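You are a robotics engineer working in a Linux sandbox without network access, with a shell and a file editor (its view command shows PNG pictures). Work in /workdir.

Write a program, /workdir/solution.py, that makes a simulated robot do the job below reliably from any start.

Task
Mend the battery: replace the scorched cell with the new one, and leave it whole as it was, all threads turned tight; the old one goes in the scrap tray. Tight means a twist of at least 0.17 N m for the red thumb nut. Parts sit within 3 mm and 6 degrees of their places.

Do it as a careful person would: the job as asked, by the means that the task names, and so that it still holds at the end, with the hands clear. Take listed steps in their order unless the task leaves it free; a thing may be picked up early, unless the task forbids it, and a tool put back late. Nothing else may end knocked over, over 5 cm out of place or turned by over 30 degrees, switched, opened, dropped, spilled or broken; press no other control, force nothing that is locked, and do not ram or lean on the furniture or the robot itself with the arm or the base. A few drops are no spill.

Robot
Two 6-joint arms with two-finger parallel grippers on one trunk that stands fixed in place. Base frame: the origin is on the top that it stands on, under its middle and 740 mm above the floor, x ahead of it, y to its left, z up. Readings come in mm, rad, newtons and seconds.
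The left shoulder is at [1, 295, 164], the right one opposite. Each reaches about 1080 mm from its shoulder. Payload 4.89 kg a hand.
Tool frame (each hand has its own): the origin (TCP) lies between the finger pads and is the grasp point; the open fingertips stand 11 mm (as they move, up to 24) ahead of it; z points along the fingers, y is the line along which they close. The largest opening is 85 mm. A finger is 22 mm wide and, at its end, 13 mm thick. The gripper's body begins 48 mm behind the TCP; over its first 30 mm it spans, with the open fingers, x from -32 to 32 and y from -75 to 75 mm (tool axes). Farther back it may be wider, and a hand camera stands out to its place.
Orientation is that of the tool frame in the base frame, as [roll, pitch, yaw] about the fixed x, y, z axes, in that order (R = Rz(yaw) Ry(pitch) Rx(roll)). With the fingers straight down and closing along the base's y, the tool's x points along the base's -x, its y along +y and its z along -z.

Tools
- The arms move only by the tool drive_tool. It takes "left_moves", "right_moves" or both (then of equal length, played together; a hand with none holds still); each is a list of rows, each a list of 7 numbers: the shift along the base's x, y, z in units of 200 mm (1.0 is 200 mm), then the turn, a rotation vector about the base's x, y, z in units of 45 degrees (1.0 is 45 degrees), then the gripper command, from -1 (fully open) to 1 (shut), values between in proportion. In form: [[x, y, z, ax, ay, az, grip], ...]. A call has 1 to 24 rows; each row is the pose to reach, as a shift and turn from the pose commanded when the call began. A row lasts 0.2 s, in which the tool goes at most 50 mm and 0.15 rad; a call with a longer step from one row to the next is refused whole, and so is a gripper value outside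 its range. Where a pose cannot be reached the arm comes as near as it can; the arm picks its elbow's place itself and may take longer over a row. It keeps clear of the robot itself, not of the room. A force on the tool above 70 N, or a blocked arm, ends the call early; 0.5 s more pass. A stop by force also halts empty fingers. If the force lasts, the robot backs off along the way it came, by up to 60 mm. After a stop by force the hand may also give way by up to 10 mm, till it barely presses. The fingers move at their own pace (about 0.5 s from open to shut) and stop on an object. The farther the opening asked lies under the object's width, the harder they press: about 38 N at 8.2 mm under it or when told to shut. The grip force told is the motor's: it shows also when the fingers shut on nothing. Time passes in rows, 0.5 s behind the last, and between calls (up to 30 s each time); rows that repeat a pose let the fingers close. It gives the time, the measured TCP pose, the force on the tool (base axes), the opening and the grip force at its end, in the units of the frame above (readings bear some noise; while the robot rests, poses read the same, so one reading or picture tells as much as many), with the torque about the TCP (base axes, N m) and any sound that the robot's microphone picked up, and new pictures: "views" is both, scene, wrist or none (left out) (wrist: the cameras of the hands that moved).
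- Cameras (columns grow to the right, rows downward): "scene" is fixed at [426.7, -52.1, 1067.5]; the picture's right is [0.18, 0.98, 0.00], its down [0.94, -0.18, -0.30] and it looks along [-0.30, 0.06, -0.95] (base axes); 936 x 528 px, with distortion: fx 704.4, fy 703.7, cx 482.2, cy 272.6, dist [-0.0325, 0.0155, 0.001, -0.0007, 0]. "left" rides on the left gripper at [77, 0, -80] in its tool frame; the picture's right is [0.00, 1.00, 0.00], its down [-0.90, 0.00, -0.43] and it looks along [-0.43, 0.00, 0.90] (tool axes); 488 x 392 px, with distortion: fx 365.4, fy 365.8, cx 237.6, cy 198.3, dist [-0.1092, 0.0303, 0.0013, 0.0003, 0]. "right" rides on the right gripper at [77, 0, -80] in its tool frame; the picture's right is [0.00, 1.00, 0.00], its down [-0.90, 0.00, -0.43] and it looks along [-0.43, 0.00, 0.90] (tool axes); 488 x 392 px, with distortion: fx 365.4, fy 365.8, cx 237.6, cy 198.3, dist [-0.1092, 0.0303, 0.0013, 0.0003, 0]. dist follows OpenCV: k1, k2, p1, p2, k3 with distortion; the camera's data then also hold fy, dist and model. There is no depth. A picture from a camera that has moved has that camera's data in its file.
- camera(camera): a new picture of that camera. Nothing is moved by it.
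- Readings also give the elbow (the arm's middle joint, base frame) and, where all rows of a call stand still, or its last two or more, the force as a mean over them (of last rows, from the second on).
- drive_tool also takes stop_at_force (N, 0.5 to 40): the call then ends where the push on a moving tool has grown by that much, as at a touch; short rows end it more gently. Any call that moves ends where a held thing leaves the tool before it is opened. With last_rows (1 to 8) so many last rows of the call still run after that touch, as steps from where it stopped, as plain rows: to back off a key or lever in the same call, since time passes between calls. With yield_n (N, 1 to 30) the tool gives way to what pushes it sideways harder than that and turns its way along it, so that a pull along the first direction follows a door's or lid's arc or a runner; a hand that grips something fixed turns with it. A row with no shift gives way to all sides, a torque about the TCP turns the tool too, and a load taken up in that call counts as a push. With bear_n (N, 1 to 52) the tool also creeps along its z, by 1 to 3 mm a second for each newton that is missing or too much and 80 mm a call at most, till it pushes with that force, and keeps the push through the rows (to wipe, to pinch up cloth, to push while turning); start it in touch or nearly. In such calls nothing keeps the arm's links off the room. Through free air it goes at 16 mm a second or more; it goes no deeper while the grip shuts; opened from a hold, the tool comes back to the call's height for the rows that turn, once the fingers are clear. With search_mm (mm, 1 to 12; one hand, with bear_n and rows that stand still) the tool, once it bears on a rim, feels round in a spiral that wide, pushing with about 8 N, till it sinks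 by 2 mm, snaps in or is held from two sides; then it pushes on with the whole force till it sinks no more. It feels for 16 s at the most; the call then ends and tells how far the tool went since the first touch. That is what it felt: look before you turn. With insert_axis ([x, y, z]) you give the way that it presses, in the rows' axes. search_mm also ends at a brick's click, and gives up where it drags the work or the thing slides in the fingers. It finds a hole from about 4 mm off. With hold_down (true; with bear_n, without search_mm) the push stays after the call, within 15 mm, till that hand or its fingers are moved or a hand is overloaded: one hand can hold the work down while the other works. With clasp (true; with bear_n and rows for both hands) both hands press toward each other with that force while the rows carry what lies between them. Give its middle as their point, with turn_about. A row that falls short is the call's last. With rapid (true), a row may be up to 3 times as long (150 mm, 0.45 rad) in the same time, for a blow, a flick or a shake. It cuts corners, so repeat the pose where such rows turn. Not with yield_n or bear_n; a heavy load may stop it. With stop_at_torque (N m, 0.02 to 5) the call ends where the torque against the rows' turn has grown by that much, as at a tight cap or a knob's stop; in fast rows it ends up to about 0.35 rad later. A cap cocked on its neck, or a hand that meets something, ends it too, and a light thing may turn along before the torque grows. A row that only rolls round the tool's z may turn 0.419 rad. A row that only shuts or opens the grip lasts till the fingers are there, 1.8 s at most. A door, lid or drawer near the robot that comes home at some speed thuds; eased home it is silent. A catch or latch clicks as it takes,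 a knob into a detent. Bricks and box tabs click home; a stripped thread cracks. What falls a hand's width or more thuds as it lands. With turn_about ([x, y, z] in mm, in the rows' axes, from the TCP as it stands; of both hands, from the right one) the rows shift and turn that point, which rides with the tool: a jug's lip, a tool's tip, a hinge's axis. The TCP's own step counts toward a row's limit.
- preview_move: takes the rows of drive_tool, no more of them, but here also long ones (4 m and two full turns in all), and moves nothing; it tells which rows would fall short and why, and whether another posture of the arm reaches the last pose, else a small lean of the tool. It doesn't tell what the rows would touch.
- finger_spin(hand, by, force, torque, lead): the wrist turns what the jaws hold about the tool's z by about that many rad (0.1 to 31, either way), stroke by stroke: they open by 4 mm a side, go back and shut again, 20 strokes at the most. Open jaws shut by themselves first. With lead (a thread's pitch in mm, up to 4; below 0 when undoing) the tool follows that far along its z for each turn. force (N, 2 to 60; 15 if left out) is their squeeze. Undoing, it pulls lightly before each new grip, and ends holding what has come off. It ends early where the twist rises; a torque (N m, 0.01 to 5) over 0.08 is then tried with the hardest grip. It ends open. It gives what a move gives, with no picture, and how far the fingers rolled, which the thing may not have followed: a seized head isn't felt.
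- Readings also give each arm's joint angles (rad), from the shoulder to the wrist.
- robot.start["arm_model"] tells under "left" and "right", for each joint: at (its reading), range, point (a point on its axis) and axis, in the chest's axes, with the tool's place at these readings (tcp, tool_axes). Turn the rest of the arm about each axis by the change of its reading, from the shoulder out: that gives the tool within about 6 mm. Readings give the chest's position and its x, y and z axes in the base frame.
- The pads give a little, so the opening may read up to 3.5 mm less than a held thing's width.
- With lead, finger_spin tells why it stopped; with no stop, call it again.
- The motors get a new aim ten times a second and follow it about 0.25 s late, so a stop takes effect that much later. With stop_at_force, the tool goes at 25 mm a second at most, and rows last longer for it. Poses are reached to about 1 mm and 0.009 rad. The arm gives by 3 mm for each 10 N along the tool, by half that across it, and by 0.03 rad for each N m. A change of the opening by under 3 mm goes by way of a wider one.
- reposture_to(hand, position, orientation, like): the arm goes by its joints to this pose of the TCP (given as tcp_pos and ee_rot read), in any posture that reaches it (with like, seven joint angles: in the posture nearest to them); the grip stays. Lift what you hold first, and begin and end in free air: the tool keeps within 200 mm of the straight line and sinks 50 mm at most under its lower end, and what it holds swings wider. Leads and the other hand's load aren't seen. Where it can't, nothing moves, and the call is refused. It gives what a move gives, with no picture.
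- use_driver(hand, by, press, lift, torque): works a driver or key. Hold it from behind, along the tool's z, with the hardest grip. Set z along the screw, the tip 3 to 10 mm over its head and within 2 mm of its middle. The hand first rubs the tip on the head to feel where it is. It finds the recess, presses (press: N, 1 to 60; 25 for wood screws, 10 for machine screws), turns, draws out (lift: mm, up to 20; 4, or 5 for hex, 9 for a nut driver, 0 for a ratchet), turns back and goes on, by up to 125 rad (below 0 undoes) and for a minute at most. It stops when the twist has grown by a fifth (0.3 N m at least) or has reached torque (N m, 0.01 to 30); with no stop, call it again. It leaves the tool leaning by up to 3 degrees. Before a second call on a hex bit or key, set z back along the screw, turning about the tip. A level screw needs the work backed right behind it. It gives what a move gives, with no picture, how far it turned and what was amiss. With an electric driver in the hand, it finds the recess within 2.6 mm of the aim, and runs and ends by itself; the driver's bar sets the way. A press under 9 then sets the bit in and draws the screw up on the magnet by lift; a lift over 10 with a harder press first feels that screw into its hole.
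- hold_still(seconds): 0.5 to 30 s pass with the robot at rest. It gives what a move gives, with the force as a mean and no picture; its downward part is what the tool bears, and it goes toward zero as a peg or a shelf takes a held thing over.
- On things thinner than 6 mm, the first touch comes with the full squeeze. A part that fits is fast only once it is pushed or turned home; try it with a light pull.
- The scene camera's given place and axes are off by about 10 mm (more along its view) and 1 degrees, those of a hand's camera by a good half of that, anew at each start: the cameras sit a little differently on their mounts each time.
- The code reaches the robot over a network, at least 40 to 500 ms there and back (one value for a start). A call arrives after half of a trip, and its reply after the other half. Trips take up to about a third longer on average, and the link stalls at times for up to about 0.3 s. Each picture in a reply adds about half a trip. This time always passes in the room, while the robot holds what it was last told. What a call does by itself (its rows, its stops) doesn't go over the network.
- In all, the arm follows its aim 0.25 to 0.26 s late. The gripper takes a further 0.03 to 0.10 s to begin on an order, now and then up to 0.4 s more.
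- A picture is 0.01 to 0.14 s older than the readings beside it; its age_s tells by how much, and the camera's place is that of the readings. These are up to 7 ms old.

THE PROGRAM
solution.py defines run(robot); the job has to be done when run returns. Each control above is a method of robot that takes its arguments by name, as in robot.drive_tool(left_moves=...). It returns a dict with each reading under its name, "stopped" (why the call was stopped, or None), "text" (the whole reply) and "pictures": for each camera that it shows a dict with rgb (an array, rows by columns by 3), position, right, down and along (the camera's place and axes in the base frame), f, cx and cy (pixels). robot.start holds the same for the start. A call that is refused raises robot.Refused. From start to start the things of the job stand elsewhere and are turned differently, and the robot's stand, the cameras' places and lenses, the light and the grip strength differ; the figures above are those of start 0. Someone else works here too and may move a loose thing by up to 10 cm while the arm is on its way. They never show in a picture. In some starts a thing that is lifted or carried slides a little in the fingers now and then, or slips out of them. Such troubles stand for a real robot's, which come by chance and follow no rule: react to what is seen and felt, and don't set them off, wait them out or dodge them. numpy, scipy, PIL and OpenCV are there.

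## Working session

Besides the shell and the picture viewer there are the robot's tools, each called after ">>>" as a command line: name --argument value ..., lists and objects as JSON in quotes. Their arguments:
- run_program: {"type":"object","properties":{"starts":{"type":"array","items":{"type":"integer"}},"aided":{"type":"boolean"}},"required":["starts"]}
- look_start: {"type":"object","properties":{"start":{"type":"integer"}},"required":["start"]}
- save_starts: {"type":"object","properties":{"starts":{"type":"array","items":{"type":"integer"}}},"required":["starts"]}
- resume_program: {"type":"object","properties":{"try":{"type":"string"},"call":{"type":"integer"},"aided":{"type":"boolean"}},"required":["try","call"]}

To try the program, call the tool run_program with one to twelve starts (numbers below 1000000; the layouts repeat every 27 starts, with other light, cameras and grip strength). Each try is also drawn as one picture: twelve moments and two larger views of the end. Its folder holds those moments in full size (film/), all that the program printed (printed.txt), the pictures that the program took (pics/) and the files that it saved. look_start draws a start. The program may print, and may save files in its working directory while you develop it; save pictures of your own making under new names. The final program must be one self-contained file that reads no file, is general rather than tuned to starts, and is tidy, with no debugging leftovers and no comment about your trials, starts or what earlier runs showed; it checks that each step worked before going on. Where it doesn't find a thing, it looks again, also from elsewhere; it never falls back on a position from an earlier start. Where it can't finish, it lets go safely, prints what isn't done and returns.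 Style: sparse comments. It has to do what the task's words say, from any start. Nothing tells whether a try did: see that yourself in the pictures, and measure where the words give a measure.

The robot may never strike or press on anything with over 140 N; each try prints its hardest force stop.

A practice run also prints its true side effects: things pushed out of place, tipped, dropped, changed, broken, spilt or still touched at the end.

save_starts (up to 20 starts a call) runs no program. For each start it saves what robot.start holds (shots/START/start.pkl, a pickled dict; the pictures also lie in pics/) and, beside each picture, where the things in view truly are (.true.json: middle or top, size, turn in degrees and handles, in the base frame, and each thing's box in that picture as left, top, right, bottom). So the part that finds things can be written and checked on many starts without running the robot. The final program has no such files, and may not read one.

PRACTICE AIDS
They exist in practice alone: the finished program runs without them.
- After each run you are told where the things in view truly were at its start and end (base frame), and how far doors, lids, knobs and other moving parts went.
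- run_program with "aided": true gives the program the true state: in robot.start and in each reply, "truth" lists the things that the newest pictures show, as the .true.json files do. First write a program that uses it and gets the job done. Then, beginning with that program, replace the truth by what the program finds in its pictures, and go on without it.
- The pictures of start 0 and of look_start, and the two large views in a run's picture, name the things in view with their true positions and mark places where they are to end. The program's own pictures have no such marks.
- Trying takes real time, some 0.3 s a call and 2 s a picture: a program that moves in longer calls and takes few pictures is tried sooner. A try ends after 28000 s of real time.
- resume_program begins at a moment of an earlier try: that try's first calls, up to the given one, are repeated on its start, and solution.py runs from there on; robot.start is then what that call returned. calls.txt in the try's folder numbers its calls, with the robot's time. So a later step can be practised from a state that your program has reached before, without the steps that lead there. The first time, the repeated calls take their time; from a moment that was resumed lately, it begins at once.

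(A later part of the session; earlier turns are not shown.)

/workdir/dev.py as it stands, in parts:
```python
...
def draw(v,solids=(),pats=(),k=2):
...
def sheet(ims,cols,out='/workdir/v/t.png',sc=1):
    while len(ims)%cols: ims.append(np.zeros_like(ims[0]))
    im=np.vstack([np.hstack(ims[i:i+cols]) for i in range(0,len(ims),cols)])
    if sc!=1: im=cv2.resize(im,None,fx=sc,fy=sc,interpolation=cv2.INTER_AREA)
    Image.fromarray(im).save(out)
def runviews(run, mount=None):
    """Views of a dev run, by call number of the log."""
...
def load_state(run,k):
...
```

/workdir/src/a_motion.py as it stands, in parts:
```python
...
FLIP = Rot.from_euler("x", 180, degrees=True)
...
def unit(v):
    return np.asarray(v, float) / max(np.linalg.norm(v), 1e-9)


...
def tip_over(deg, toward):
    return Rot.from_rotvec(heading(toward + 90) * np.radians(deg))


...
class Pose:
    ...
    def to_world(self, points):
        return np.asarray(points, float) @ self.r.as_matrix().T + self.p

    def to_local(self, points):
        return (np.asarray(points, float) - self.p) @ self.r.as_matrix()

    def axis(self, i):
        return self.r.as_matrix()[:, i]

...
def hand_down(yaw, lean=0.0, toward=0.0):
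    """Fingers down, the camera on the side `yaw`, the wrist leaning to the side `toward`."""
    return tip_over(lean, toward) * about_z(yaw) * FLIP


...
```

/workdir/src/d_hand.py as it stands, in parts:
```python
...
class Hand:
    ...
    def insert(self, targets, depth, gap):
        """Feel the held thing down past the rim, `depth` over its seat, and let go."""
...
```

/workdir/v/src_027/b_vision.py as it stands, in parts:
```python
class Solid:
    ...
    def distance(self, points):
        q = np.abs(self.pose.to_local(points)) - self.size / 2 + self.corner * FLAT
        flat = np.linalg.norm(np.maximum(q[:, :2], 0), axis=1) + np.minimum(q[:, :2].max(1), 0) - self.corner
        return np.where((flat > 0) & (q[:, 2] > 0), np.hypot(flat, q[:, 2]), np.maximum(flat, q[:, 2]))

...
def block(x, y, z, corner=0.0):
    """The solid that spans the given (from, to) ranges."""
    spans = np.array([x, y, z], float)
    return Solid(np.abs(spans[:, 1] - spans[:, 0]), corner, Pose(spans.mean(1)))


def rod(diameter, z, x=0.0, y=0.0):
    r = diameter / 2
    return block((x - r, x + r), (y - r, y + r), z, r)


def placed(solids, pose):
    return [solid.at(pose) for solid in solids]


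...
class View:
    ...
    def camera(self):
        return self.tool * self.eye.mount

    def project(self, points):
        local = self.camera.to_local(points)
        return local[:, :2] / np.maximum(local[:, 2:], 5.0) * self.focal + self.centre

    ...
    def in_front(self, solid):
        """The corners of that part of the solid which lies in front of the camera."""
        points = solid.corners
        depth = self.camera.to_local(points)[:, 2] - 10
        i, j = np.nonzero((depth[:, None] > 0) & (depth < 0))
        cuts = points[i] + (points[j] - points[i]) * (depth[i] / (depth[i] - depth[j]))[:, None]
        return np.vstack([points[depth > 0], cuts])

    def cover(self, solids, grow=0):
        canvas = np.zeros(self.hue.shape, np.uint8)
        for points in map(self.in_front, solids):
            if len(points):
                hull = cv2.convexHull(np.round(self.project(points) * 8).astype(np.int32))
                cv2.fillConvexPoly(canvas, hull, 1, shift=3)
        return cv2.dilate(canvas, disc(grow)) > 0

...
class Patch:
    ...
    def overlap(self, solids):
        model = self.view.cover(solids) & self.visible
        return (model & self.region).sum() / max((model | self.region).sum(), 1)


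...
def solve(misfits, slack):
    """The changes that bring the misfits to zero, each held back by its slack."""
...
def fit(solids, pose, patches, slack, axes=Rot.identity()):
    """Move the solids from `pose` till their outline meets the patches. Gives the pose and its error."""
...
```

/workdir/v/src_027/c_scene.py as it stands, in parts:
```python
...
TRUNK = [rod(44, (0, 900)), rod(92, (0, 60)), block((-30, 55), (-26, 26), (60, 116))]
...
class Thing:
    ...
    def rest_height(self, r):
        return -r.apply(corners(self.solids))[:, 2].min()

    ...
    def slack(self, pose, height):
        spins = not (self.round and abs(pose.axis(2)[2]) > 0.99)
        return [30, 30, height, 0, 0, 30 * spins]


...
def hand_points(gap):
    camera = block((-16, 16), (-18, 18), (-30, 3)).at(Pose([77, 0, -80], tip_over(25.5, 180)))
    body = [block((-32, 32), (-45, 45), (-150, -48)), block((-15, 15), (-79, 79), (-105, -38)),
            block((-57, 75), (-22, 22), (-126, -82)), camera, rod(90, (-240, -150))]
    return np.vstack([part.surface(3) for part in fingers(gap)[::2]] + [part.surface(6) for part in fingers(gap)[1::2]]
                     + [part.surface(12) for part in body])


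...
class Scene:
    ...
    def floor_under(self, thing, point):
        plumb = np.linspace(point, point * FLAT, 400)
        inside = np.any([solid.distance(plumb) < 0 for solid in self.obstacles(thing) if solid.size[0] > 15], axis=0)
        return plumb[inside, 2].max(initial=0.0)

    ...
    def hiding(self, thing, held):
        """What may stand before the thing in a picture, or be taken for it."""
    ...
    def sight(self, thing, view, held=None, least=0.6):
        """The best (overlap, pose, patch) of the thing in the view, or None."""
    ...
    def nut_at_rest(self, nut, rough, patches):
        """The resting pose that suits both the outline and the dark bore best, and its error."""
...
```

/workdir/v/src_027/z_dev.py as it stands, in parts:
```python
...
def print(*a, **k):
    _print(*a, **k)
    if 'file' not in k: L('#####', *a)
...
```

```bash
cd /workdir; grep -v preview runs/028_start58/log.txt | grep -E "#####|locate|draw_clear" | cut -c1-230 | sed -n 1,42p; ls runs/028_start58/state*
```

```text
  29.5 ##### Done: find the pack.
  38.9    > locate ('new cell', True, '[ 153.5 -193.1   38.4] z[0. 0. 1.] yaw 120', 'TRUE', [([153.0, -193.0, 39.0], 57.0, 0)])
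  53.5 ##### Done: get the new cell ready.
 186.8 ##### INJECTED drop ['nut', 2, 2, 0.8235550897746848] [159.6  -5.9  50.5]
 186.8 ##### Trouble: the held thing has slipped.
 198.7    > locate ('nut', True, '[96.8  6.7  5. ] z[ 0. -0. -1.] yaw 0', 'TRUE', [([97.0, 7.0, 8.0], -174.0, 180), ([79.0, -90.0, 92.0], 90.0, 0)])
 198.7 ##### Done: take the first nut off.
 342.8 ##### INJECTED drop ['nut', 3, 2, 0.6748823985537344] [160.   -5.2  59.9]
 342.8 ##### Trouble: the held thing has slipped.
 355.5    > locate ('nut', True, '[ 86.6 -15.8   5. ] z[ 0. -0. -1.] yaw 0', 'TRUE', [([97.0, 7.0, 8.0], -174.0, 180), ([87.0, -16.0, 8.0], -66.0, 180)])
 355.5 ##### Done: take the second nut off.
 392.7 ##### Done: take the lid off.
 400.5 ##### Done: find the scorched cell.
 413.2    > locate ('scrap tray', True, '[ 16.1 137.6  15. ] z[0. 0. 1.] yaw -178', 'TRUE', [([14.0, 138.0, 4.0], 92.0, None), ([14.0, 138.0, 15.0], 92.0, 0)])
 472.7    > locate ('scorched cell', True, '[ 36.  156.6  36.4] z[0. 0. 1.] yaw 180', 'TRUE', [([36.0, 157.0, 37.0], 131.0, 0)])
 472.7 ##### Done: put the scorched cell in the scrap tray.
 486.7    > locate ('new cell', True, '[ 152.9 -193.2   38.4] z[0. 0. 1.] yaw 61', 'TRUE', [([153.0, -193.0, 39.0], 57.0, 0)])
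 526.4 ##### Done: put the new cell in.
 534.5    > locate ('lid', True, '[ 215.3 -106.2    3.5] z[-0.  0.  1.] yaw 0', 'TRUE', [([215.0, -106.0, 14.0], 90.0, 0)])
 582.0    > locate ('lid', True, '[  79.8 -130.7   80.8] z[ 0. -0.  1.] yaw -0', 'TRUE', [([80.0, -131.0, 91.0], 90.0, 0)])
 582.0 ##### Done: put the lid on.
 607.5    > locate ('nut', True, '[97.4  6.6  5. ] z[ 0. -0. -1.] yaw 0', 'TRUE', [([97.0, 7.0, 8.0], -174.0, 180), ([87.0, -16.0, 8.0], -66.0, 180)])
 661.6    > locate ('nut', True, '[167.7  -4.9  12. ] z[ 0.07 -1.    0.  ] yaw 4', 'TRUE', [([168.0, -2.0, 12.0], 1.0, 90), ([87.0, -16.0, 8.0], -67.0, 180)])
 722.9    > locate ('nut', True, '[160.3  -4.8  12. ] z[-0.05  1.    0.  ] yaw -45', 'TRUE', [([160.0, -8.0, 12.0], -178.0, 90), ([87.0, -16.0, 8.0], -67.0, 180)])
 776.9    > locate ('nut', True, '[190.5 -15.5  11. ] z[0. 0. 1.] yaw 0', 'TRUE', [([190.0, -15.0, 8.0], 138.0, 0), ([87.0, -16.0, 8.0], -67.0, 180)])
 815.0 ##### Done: screw the first nut tight.
 828.0    > locate ('nut', True, '[ 86.2 -17.   12. ] z[-0.19  0.98  0.  ] yaw 11', 'TRUE', [([80.0, -171.0, 98.0], -124.0, 0), ([87.0, -16.0, 8.0], -67.0, 180)])
 869.5    > draw_clear ('nut', '[ 86.2 -17.   12. ] z[-0.19  0.98  0.  ] yaw 11')
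 869.5 ##### Trouble: the nut was out of reach.
 898.2    > locate ('nut', True, '[ 86.4 -17.1  12. ] z[-0.19  0.98 -0.  ] yaw 11', 'TRUE', [([80.0, -171.0, 98.0], -124.0, 0), ([87.0, -16.0, 8.0], -67.0, 180)])
 910.6    > locate ('nut', True, '[ 86.4 -16.6  12. ] z[-0.1   0.99 -0.  ] yaw 6', 'TRUE', [([80.0, -171.0, 98.0], -124.0, 0), ([87.0, -16.0, 8.0], -67.0, 180)])
 955.2    > draw_clear ('nut', '[ 86.4 -16.6  12. ] z[-0.1   0.99 -0.  ] yaw 6')
 955.2 ##### Trouble: the nut was out of reach.
 984.3    > locate ('nut', True, '[ 86.3 -16.6  12. ] z[-0.26  0.96  0.  ] yaw 15', 'TRUE', [([80.0, -171.0, 98.0], -124.0, 0), ([87.0, -16.0, 8.0], -67.0, 180)])
 995.5    > locate ('nut', True, '[ 86.  -16.6  12. ] z[-0.42  0.91  0.  ] yaw 25', 'TRUE', [([80.0, -171.0, 98.0], -124.0, 0), ([87.0, -16.0, 8.0], -67.0, 180)])
1037.7    > draw_clear ('nut', '[ 86.  -16.6  12. ] z[-0.42  0.91  0.  ] yaw 25')
1037.7 ##### Trouble: the nut was out of reach.
1054.0    > locate ('nut', True, '[ 86.  -16.9  12. ] z[-0.24  0.97  0.  ] yaw 14', 'TRUE', [([80.0, -171.0, 98.0], -124.0, 0), ([87.0, -16.0, 8.0], -67.0, 180)])
1066.0    > locate ('nut', True, '[ 86.1 -16.6  12. ] z[-0.18  0.98  0.  ] yaw 10', 'TRUE', [([80.0, -171.0, 98.0], -124.0, 0), ([87.0, -16.0, 8.0], -67.0, 180)])
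1111.2    > draw_clear ('nut', '[ 86.1 -16.6  12. ] z[-0.18  0.98  0.  ] yaw 10')
1111.2 ##### Trouble: the nut was out of reach.
1139.8    > locate ('nut', True, '[ 86.3 -17.   12. ] z[-0.19  0.98  0.  ] yaw 11', 'TRUE', [([80.0, -171.0, 98.0], -124.0, 0), ([87.0, -16.0, 8.0], -67.0, 180)])
runs/028_start58/state_10_397.pkl
runs/028_start58/state_1_18.pkl
runs/028_start58/state_2_30.pkl
runs/028_start58/state_3_72.pkl
runs/028_start58/state_4_121.pkl
runs/028_start58/state_5_142.pkl
runs/028_start58/state_6_149.pkl
runs/028_start58/state_7_193.pkl
runs/028_start58/state_8_226.pkl
runs/028_start58/state_9_263.pkl
```

View /workdir/runs/028_start58/film.png

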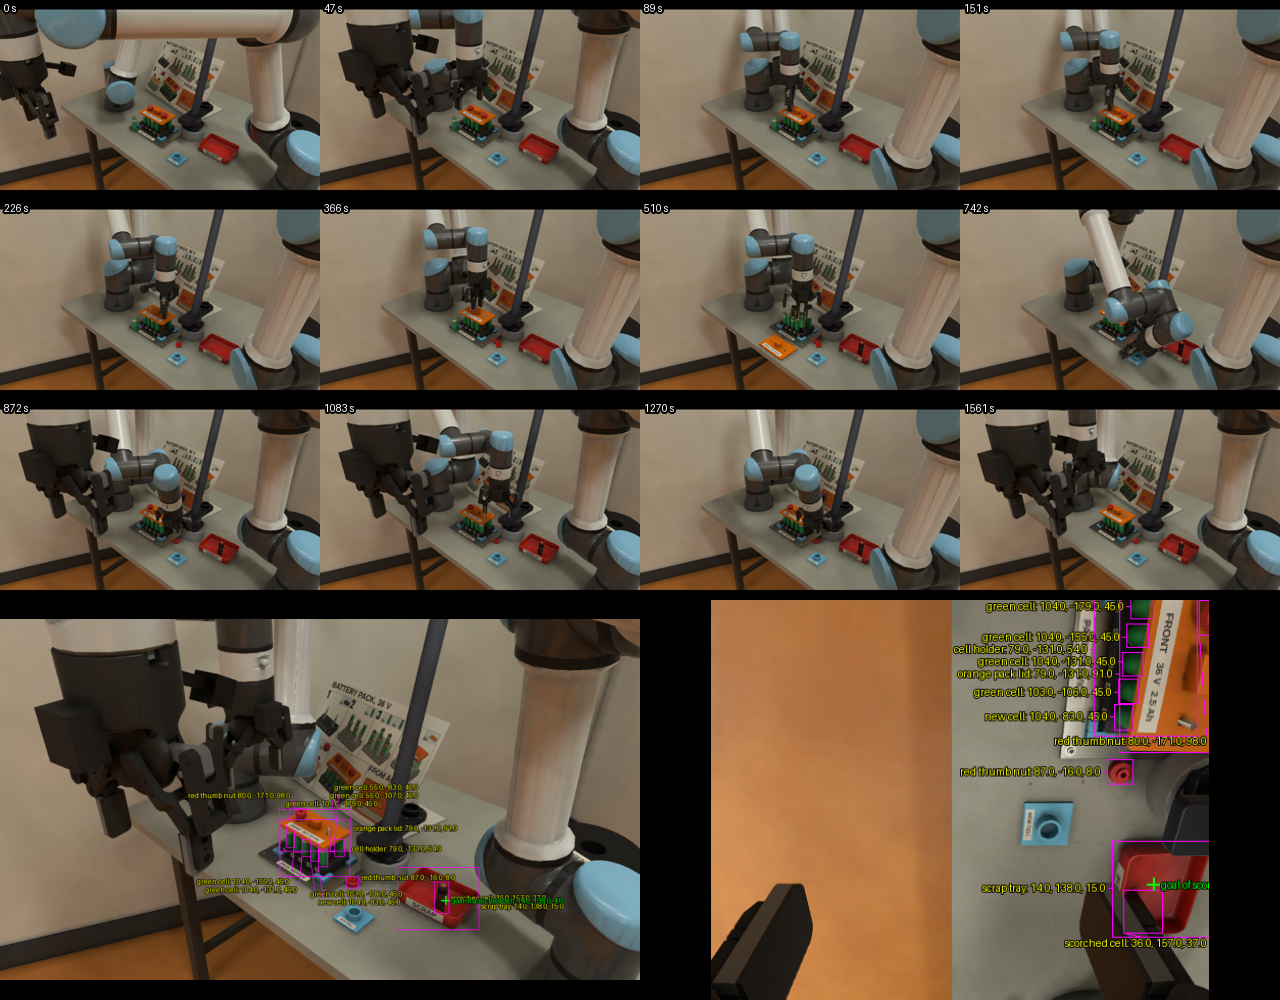

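```bash
cd /workdir; grep -n "828.0" runs/028_start58/log.txt | head -3 | cut -c1-150; awk '$1>=815 && $1<=912' runs/028_start58/log.txt | grep -v preview | cut -c1-200 | head -50
```

```text
414: 828.0 405 r drive  [ 87.5 -18.3 145.8] yaw -150 lean 0.2 gap 85.0 F [-0.3  0.1 -0.9] Tz -0.01 
415: 828.0 406 r camer {'camera': 'right'} [ 87.5 -18.3 145.8] yaw -150 lean 0.2 gap 85.0 F [-0.3  0.1 -0.9] Tz -0.01 
416: 828.0    > sight ('nut', ('0.90', '[ 85.1 -17.   12. ] z[0. 1. 0.] yaw 135'))
 815.0 397 r drive  [  80.3 -169.5  115.8] yaw -52 lean 0.3 gap 32.1 F [ 0.8 -0.1 -0.3] Tz 0.00 
 815.0 ##### Done: screw the first nut tight.
 816.8 399 r drive  [  80.  -169.9  142.5] yaw -52 lean 0.3 gap 32.1 F [-0.6 -0.4 -0.4] Tz -0.01 
 818.8 400 r drive  [ 86.4 -16.3 145.3] yaw -60 lean 0.2 gap 85.0 F [ 0.6 -0.2 -0.3] Tz 0.03 
 818.8 401 r camer {'camera': 'right'} [ 86.4 -16.3 145.3] yaw -60 lean 0.2 gap 85.0 F [ 0.6 -0.2 -0.3] Tz 0.03 
 818.8    > sight ('nut', ('0.93', '[ 87.3 -17.9  12.7] z[0.04 0.6  0.8 ] yaw 87'))
 822.4 403 r drive  [190.6 -16.1 144. ] yaw -60 lean 0.1 gap 85.0 F [-0.2 -0.2 -0.8] Tz -0.02 
 826.1 404 r drive  [189.6 -17.7 145.7] yaw -150 lean 0.1 gap 85.0 F [0.4 0.2 0.1] Tz -0.01 
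 828.0 405 r drive  [ 87.5 -18.3 145.8] yaw -150 lean 0.2 gap 85.0 F [-0.3  0.1 -0.9] Tz -0.01 
 828.0 406 r camer {'camera': 'right'} [ 87.5 -18.3 145.8] yaw -150 lean 0.2 gap 85.0 F [-0.3  0.1 -0.9] Tz -0.01 
 828.0    > sight ('nut', ('0.90', '[ 85.1 -17.   12. ] z[0. 1. 0.] yaw 135'))
 828.0    > locate ('nut', True, '[ 86.2 -17.   12. ] z[-0.19  0.98  0.  ] yaw 11', 'TRUE', [([80.0, -171.0, 98.0], -124.0, 0), ([87.0, -16.0, 8.0], -67.0, 180)])
 845.2 416 r drive  [230.2 -20.  250. ] yaw -90 lean 0.2 gap 85.0 F [ 0.3 -0.4  0.6] Tz 0.03 
 846.5 417 l hold_ {'seconds': 0.5} [494.3 772.3 420.6] yaw -101 lean 0.0 gap 84.8 F [-0.4  0.4  0.3] Tz -0.01 
 852.1 418 l drive  [549.9 148.8 419.9] yaw -169 lean 0.2 gap 84.8 F [ 0.3 -0.1  1. ] Tz 0.03 
 862.3 420 r drive  [ 93.6 -14.6 145.2] yaw -165 lean 19.7 gap 0.0 F [-0.7 -0.6  0.5] Tz 0.04 
 866.6 421 r drive {'stop_at_force': 5.0} [ 94.6 -14.9  57.9] yaw -165 lean 20.0 gap 0.0 F [-0.7 -0.1  0. ] Tz 0.02 
 869.5 422 r drive {'stop_at_force': 3.0} [ 94.6 -14.7  44.7] yaw -165 lean 20.0 gap 0.0 F [-0.9 -1.4 -0.2] Tz 0.02 
 869.5    > draw_clear ('nut', '[ 86.2 -17.   12. ] z[-0.19  0.98  0.  ] yaw 11')
 869.5 ##### Trouble: the nut was out of reach.
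 872.3 423 r drive {'stop_at_force': 5.0} [ 94.6 -15.   72.8] yaw -165 lean 20.0 gap 0.0 F [ 0.5 -0.1  0.4] Tz -0.01 
 874.9 425 r drive  [ 93.  -15.5 143.9] yaw -165 lean 19.9 gap 0.0 F [-0.1  0.2  0.3] Tz 0.00 
 877.1 426 r drive  [ 87.1 -16.8 145.3] yaw -150 lean 0.5 gap 85.1 F [-0.9  0.2 -0.2] Tz 0.03 
 877.1 427 r camer {'camera': 'right'} [ 87.1 -16.8 145.3] yaw -150 lean 0.5 gap 85.1 F [-0.9  0.2 -0.2] Tz 0.03 
 877.1    > sight ('nut', ('0.89', '[ 85.1 -17.4  12. ] z[-0.04  1.    0.  ] yaw 2'))
 881.0 429 r drive  [190.8 -16.5 145.1] yaw -150 lean 0.6 gap 85.1 F [0.1 0.1 0.3] Tz 0.01 
 884.7 430 r drive  [190.1 -17.1 145.1] yaw -240 lean 0.4 gap 85.1 F [-0.4 -0.3 -0.7] Tz 0.01 
 886.6 431 r drive  [ 83.5 -17.8 144.8] yaw -240 lean 0.0 gap 85.1 F [-0.5  0.3  0. ] Tz 0.00 
 886.6 432 r camer {'camera': 'right'} [ 83.5 -17.8 144.8] yaw -240 lean 0.0 gap 85.1 F [-0.5  0.3  0. ] Tz 0.00 
 886.6    > sight ('nut', None)
 889.7 434 r drive  [192.1 -17.9 145.1] yaw -240 lean 0.2 gap 85.1 F [ 0.   0.  -0.1] Tz 0.00 
 894.5 435 r drive  [189.7 -17.1 144.8] yaw -91 lean 0.5 gap 85.1 F [-0.8  0.9 -0.4] Tz 0.05 
 896.4 436 r drive  [190.  -17.2 145.6] yaw -60 lean 0.3 gap 85.1 F [-0.5  0.1 -0.3] Tz 0.00 
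 898.2 437 r drive  [ 84.3 -18.1 144.3] yaw -60 lean 0.4 gap 85.1 F [ 0.5 -0.3  0.6] Tz -0.02 
 898.2 438 r camer {'camera': 'right'} [ 84.3 -18.1 144.3] yaw -60 lean 0.4 gap 85.1 F [ 0.5 -0.3  0.6] Tz -0.02 
 898.2    > sight ('nut', ('0.92', '[ 87.3 -17.6  12.7] z[0.04 0.6  0.8 ] yaw 86'))
 898.2    > locate ('nut', True, '[ 86.4 -17.1  12. ] z[-0.19  0.98 -0.  ] yaw 11', 'TRUE', [([80.0, -171.0, 98.0], -124.0, 0), ([87.0, -16.0, 8.0], -67.0, 180)])
 901.6 440 r drive  [ 86.5 -16.4 144.4] yaw -60 lean 0.3 gap 85.1 F [ 0.6 -0.6  0.3] Tz 0.00 
 901.6 441 r camer {'camera': 'right'} [ 86.5 -16.4 144.4] yaw -60 lean 0.3 gap 85.1 F [ 0.6 -0.6  0.3] Tz 0.00 
 901.6    > sight ('nut', ('0.92', '[ 87.4 -17.3  12.7] z[0.04 0.6  0.8 ] yaw 86'))
 905.1 443 r drive  [190.6 -16.8 146.4] yaw -60 lean 0.3 gap 85.1 F [ 0.1  0.7 -0.6] Tz 0.00 
 908.8 444 r drive  [190.5 -16.8 143.7] yaw -150 lean 0.3 gap 85.1 F [ 0.  -0.4  0.4] Tz 0.02 
 910.6 445 r drive  [ 87.1 -18.7 145.2] yaw -150 lean 0.2 gap 85.1 F [0.4 0.2 0.4] Tz 0.00 
 910.6 446 r camer {'camera': 'right'} [ 87.1 -18.7 145.2] yaw -150 lean 0.2 gap 85.1 F [0.4 0.2 0.4] Tz 0.00 
 910.6    > sight ('nut', ('0.90', '[ 85.3 -16.7  12. ] z[0.04 1.   0.  ] yaw 82'))
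 910.6    > locate ('nut', True, '[ 86.4 -16.6  12. ] z[-0.1   0.99 -0.  ] yaw 6', 'TRUE', [([80.0, -171.0, 98.0], -124.0, 0), ([87.0, -16.0, 8.0], -67.0, 180)])
```

```bash
cd /workdir; cat > v/t2.py <<'E'
import sys; sys.path.insert(0,'/workdir')
from dev import *
eye,V=runviews('028_start58')
job=load_state('028_start58',10); sc=job.scene; nut=sc.nuts[1]
ims=[]; S=[]
for n in (401,406,432):
    v=V[n]; s=sc.sight(nut,v); 
    pats=sc.patches(nut,v)
    im=draw(v,placed(nut.solids,Pose([87,-16,5],FLIP)),pats,k=4)
    hid=v.cover(sc.hiding(nut,None),grow=3); hid=cv2.resize(hid.astype(np.uint8),None,fx=4,fy=4,interpolation=0)>0
    im[hid]=im[hid]//2+np.uint8([0,60,0])
    u=((v.project(np.array([[87,-16,8.]]))[0])*4).astype(int); ims.append(im[u[1]-200:u[1]+200,u[0]-200:u[0]+200]); S.append(s)
sheet(ims,3)
patches=[s[2] for s in S[:2]]
for r in [Rot.identity(),FLIP,tip_over(90,90),tip_over(37,90)]:
    st=Pose([86.5,-16.5,nut.rest_height(r)],r); p,e=fit(nut.solids,st,patches,nut.slack(st,0)); print(p.p,p.axis(2),e,[round(q.overlap(placed(nut.solids,p)),2) for q in patches])
starts=[Pose(pose.p) for _,pose,_ in S[:2]]
pose,error=min((fit(nut.solids,pose,patches,nut.slack(pose,30)) for pose in starts),key=lambda i:i[1]); print('rough',pose.p,error,sc.floor_under(nut,pose.p))
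print(sc.nut_at_rest(nut,pose,patches)[0].p)
E
python3 v/t2.py
```

```text
[ 86.62 -17.73  11.  ] [0. 0. 1.] 1.6722742883921127 [np.float64(0.87), np.float64(0.75)]
[ 86.55 -16.53   5.  ] [ 0. -0. -1.] 1.2455745020682096 [np.float64(0.91), np.float64(0.82)]
[ 86.37 -17.02  12.  ] [-0.03  1.    0.  ] 0.8426621318485222 [np.float64(0.85), np.float64(0.84)]
[ 86.69 -18.04  12.7 ] [0.22 0.56 0.8 ] 1.5782278723363976 [np.float64(0.89), np.float64(0.75)]
rough [ 86.51 -16.75   6.19] 1.2040855266260597 0.0
[ 86.21 -17.01  11.97]
```

View /workdir/v/t.png

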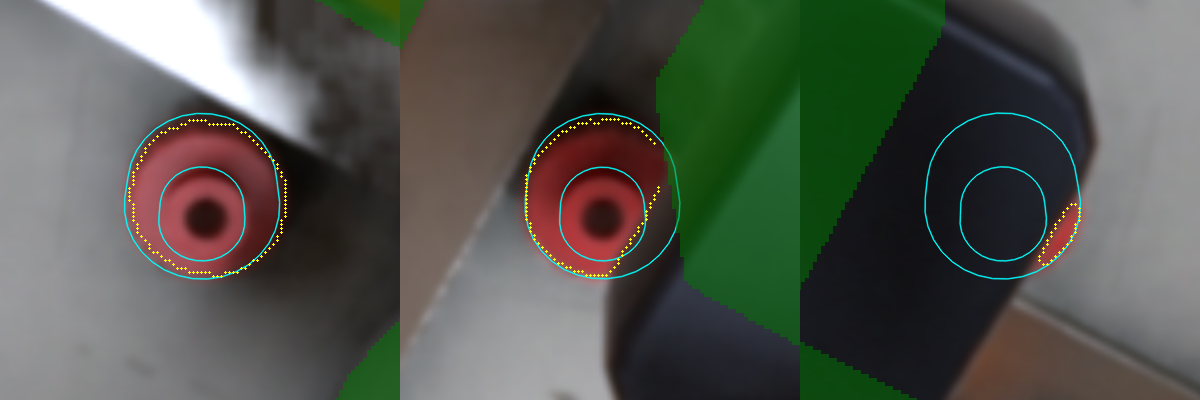

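```bash
cd /workdir; cat > v/t2.py <<'E'
import sys; sys.path.insert(0,'/workdir')
from dev import *
eye,V=runviews('028_start58')
ims=[]
for n in (401,406,432):
    v=V[n]; im=draw(v,[],k=1); im=np.clip(im*1.6,0,255).astype(np.uint8)
    for s in TRUNK:
        pts=v.in_front(s)
        if len(pts): cv2.polylines(im,[cv2.convexHull(np.round(v.project(pts)).astype(np.int32))],True,(0,255,255),1)
    ims.append(im); print(n,v.camera.p)
print([(n,v.camera.p.round()) for n,v in V.items()][:14])
for n in list(V)[:3]:
    v=V[n]; im=draw(v,[],k=1); im=np.clip(im*1.6,0,255).astype(np.uint8)
    for s in TRUNK:
        pts=v.in_front(s)
        if len(pts): cv2.polylines(im,[cv2.convexHull(np.round(v.project(pts)).astype(np.int32))],True,(0,255,255),1)
    ims.append(im)
sheet(ims,3)
E
python3 v/t2.py
```

```text
401 [123.88 -83.37 223.5 ]
406 [ 20.09 -55.67 223.77]
432 [ 46.21  49.65 222.77]
[(6, array([ 337., -151.,  408.])), (9, array([338., 150., 407.])), (12, array([ 155., -126.,  254.])), (15, array([ 103., -198.,  253.])), (18, array([  18., -174.,  253.])), (21, array([  86., -234.,  222.])), (24, array([ 119., -124.,  224.])), (34, array([ 127., -231.,  210.])), (69, array([159., -83., 242.])), (72, array([ 59., -61., 223.])), (81, array([ 127., -152.,  209.])), (118, array([159., -82., 243.])), (121, array([ 22., -56., 222.])), (129, array([  79., -207.,  214.]))]
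```

View /workdir/v/t.png

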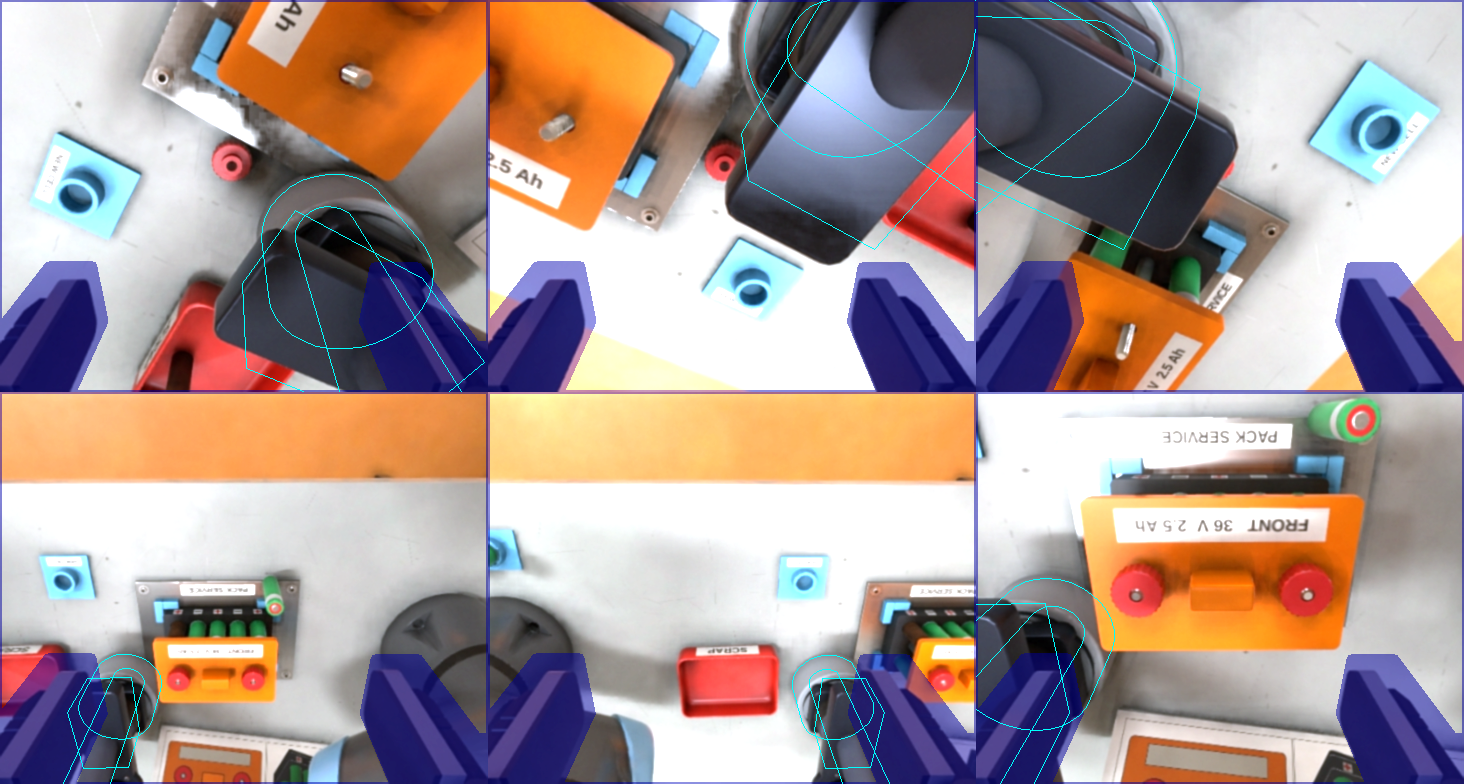

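```bash
cd /workdir; cat > v/t2.py <<'E'
import sys; sys.path.insert(0,'/workdir')
from dev import *
eye,V=runviews('028_start58')
def tri(obs):
    A=np.zeros((3,3)); b=np.zeros(3)
    for n,uv in obs:
        v=V[n]; d=unit(v.camera.r.apply([*((np.array(uv)-v.centre)/v.focal),1])); P=np.eye(3)-np.outer(d,d); A+=P; b+=P@v.camera.p
    x=np.linalg.solve(A,b); return x,[V[n].project(x[None])[0].round() for n,_ in obs]
print(tri([(406,(233,213)),(432,(200,258))]))
print(tri([(406,(350,272)),(432,(270,135))]))
ims=[]
B=[block((-40,66),(-23,23),(100,124),8), rod(36,(0,900))]
for n in (401,406,432,72,121,18):
    v=V[n]; im=draw(v,[],k=1); im=np.clip(im*1.8,0,255).astype(np.uint8)
    for s in B:
        pts=v.in_front(s)
        if len(pts): cv2.polylines(im,[cv2.convexHull(np.round(v.project(pts)).astype(np.int32))],True,(0,255,255),1)
    ims.append(im)
sheet(ims,3)
E
python3 v/t2.py
```

```text
(array([ 74.13, -25.65, 107.65]), [array([232., 214.]), array([199., 257.])])
(array([ 72.96,  27.3 , 107.19]), [array([351., 271.]), array([271., 136.])])
```

View /workdir/v/t.png

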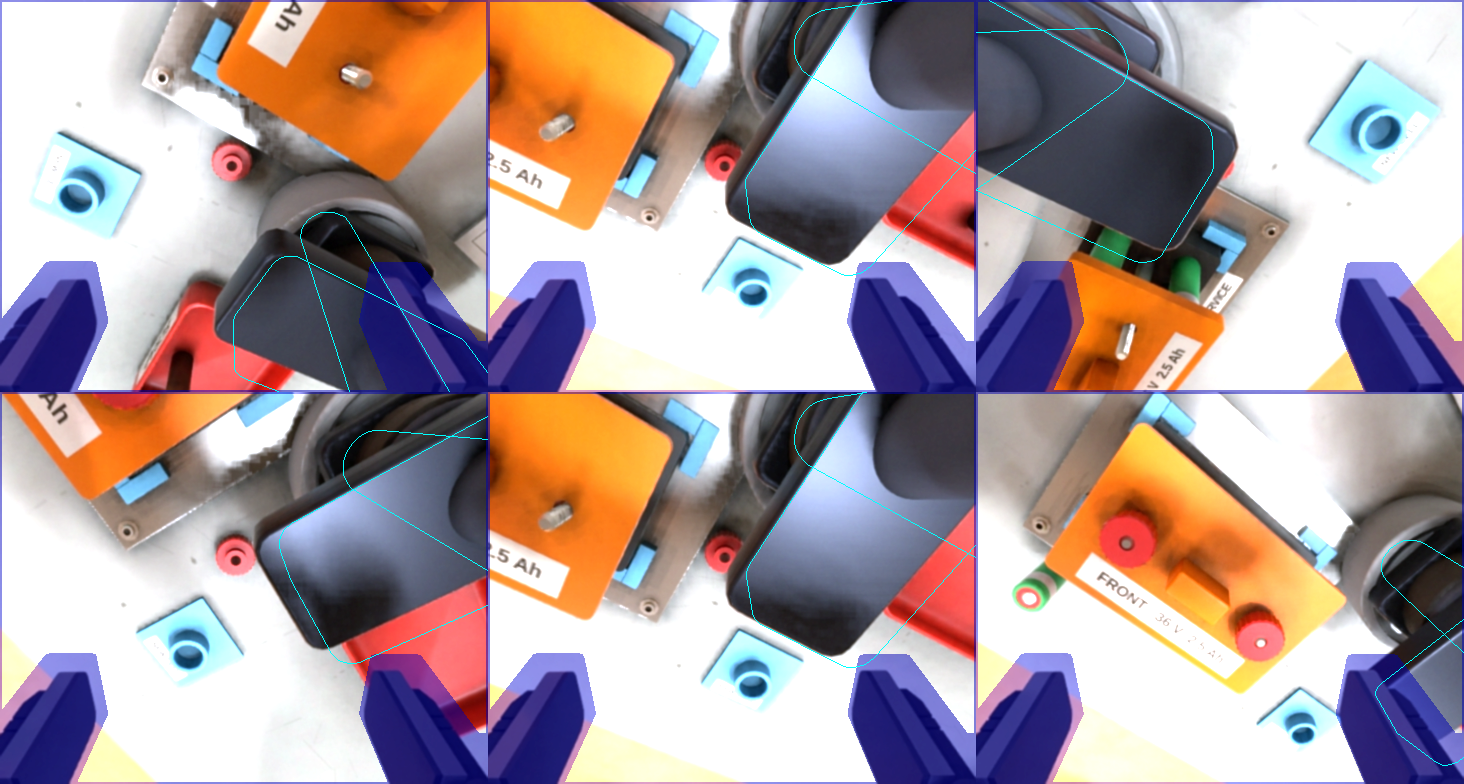

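```bash
cd /workdir; cat > v/t2.py <<'E'
import sys; sys.path.insert(0,'/workdir')
from dev import *
ims=[]
B=[block((-40,74),(-26,26),(84,108),7), rod(44,(0,900)),rod(92,(0,60))]
def add(v):
    im=draw(v,[],k=1); im=np.clip(im*1.8,0,255).astype(np.uint8)
    for s in B:
        pts=v.in_front(s)
        if len(pts): cv2.polylines(im,[cv2.convexHull(np.round(v.project(pts)).astype(np.int32))],True,(0,255,255),1)
    ims.append(im)
eye,V=runviews('028_start58')
for n in (401,406,432): add(V[n])
for r in ('028_start51','028_start53','028_start60'):
    eye,V=runviews(r)
    def sc(v):
        m=v.cover([B[0]])&v.open; return m.sum()*(v.camera.p[2]<330)*(abs(v.camera.to_local([60,0,100])[2])>60)
    vs=sorted(V.values(),key=sc)[::-1]; add(vs[0]); add(next(v for v in vs if np.linalg.norm(v.camera.p-vs[0].camera.p)>50))
sheet(ims,3)
E
python3 v/t2.py
```

```text
(no output)
```

View /workdir/v/t.png

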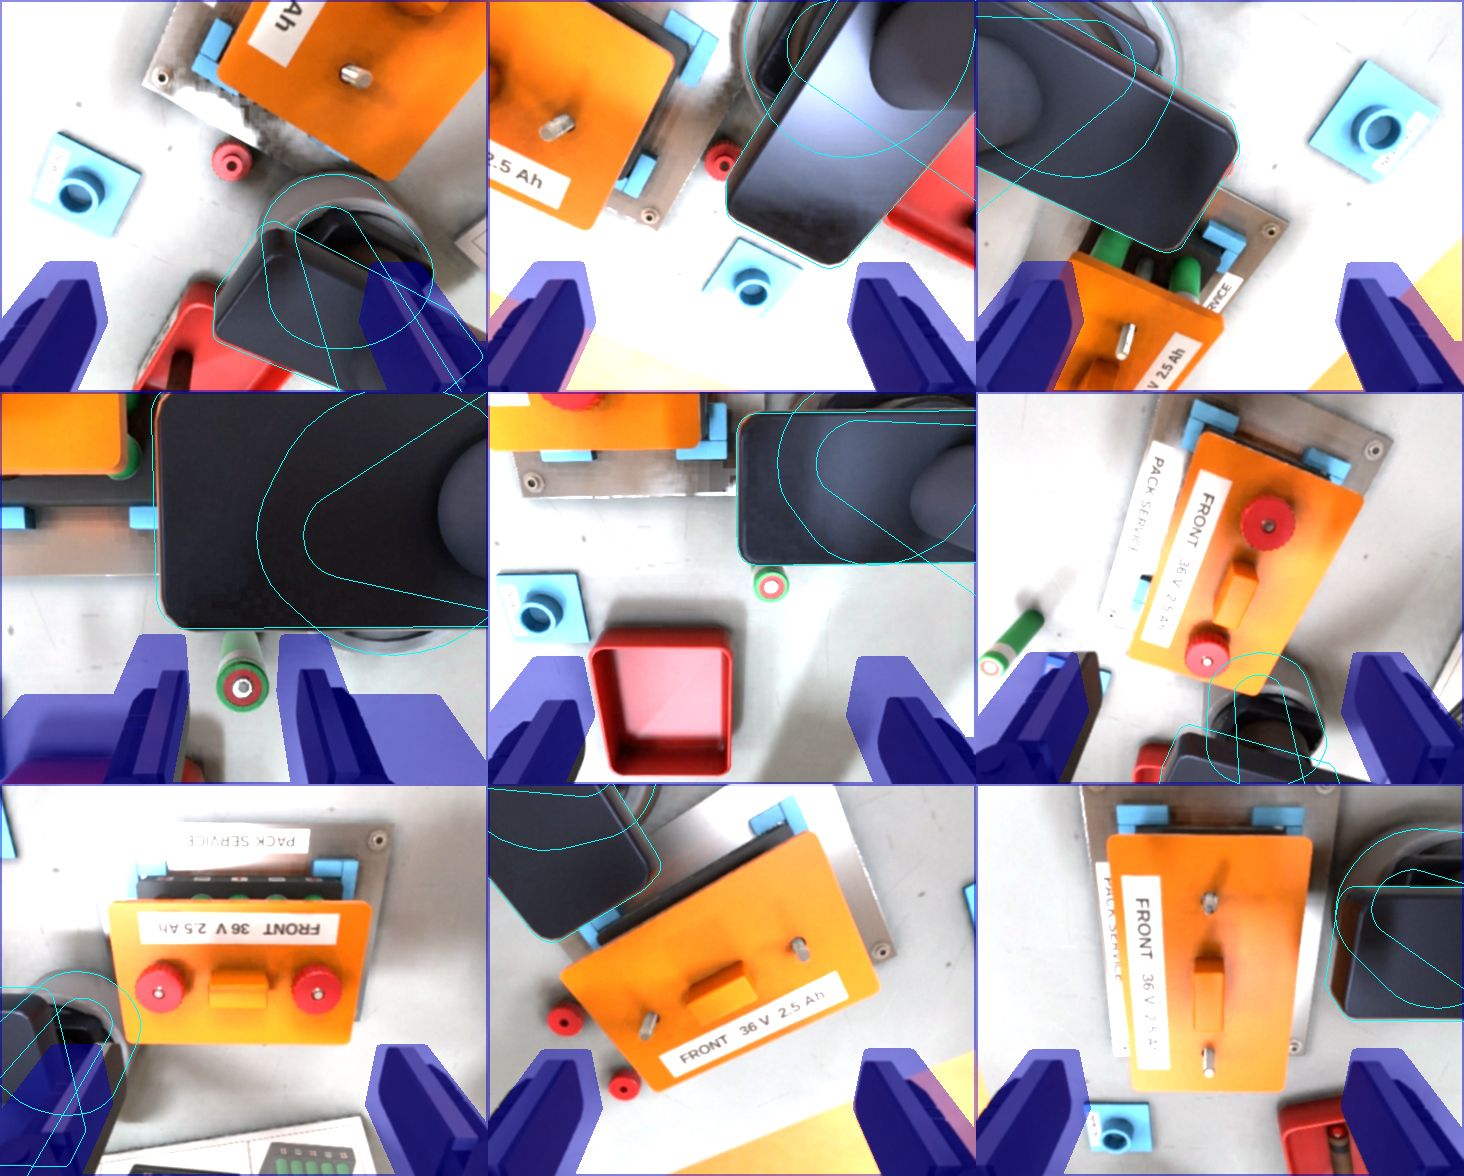

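```bash
cd /workdir; cat > v/t3.py <<'E'
import sys,re; sys.path.insert(0,'/workdir')
from dev import *
B=block((-40,74),(-26,26),(88,108),7)
for d in sorted(glob.glob('runs/02[368]_*')):
    best=[]
    for l in open(d+'/log.txt'):
        m=re.search(r' (\d+) r drive.*?\[\s*(-?[\d.]+)\s+(-?[\d.]+)\s+(-?[\d.]+)\s*\] yaw (-?\d+) lean ([\d.]+) gap ([\d.]+)',l)
        if m and float(m[6])<3:
            p=[float(m[i]) for i in (2,3,4)]
            if p[0]>200 or p[2]>200: continue
            t=Pose(p,hand_down(float(m[5]))); best.append((round(B.distance(t.to_world(hand_points(round(float(m[7]))))).min(),1),int(m[1]),p,m[5],m[7]))
    best.sort()
    if best[0][0]<12: print(d,best[:2])
E
python3 v/t3.py
```

```text
runs/023_start106 [(np.float64(11.3), 148, [105.4, -78.8, 81.3], '-130', '27.1'), (np.float64(11.4), 151, [106.3, -79.3, 81.4], '-130', '18.4')]
runs/023_start107 [(np.float64(11.0), 140, [106.1, -79.8, 81.0], '-130', '27.7'), (np.float64(11.9), 141, [106.9, -79.0, 81.9], '-130', '27.7')]
runs/023_start108 [(np.float64(7.8), 238, [155.5, 45.4, 49.7], '-90', '24.8'), (np.float64(9.0), 240, [155.1, 47.2, 27.6], '-90', '24.8')]
runs/026_start112 [(np.float64(6.8), 63, [159.8, -5.6, 26.2], '-90', '24.8'), (np.float64(6.8), 64, [159.8, -5.5, 26.2], '-90', '24.8')]
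runs/026_start116 [(np.float64(11.8), 229, [107.2, -78.8, 81.8], '-130', '26.9'), (np.float64(11.9), 227, [107.2, -78.8, 81.9], '-130', '18.4')]
runs/026_start118 [(np.float64(7.0), 212, [160.0, -0.6, 69.6], '-90', '34.0'), (np.float64(7.4), 213, [160.4, -0.9, 70.0], '-90', '18.3')]
runs/026_start120 [(np.float64(6.3), 333, [155.0, 43.8, 26.8], '-90', '40.8'), (np.float64(7.1), 329, [156.1, 43.8, 46.7], '-90', '40.8')]
runs/028_start43 [(np.float64(8.3), 296, [155.0, 86.0, 25.8], '-150', '41.1'), (np.float64(8.7), 294, [155.8, 85.3, 25.7], '-150', '41.1')]
runs/028_start46 [(np.float64(11.1), 235, [158.9, 54.0, 70.1], '-60', '34.1'), (np.float64(11.1), 236, [158.9, 53.9, 70.2], '-60', '17.9')]
runs/028_start52 [(np.float64(11.4), 154, [106.2, -78.7, 81.4], '-130', '27.1'), (np.float64(11.7), 155, [106.7, -79.2, 81.7], '-130', '27.1')]
runs/028_start58 [(np.float64(6.0), 337, [159.9, -4.6, 25.7], '-86', '24.5'), (np.float64(6.1), 335, [160.0, -4.9, 50.3], '-86', '24.5')]
runs/028_start61 [(np.float64(9.8), 716, [154.6, 51.9, 55.6], '-51', '25.4'), (np.float64(10.3), 717, [154.5, 48.5, 30.2], '-50', '25.4')]
```

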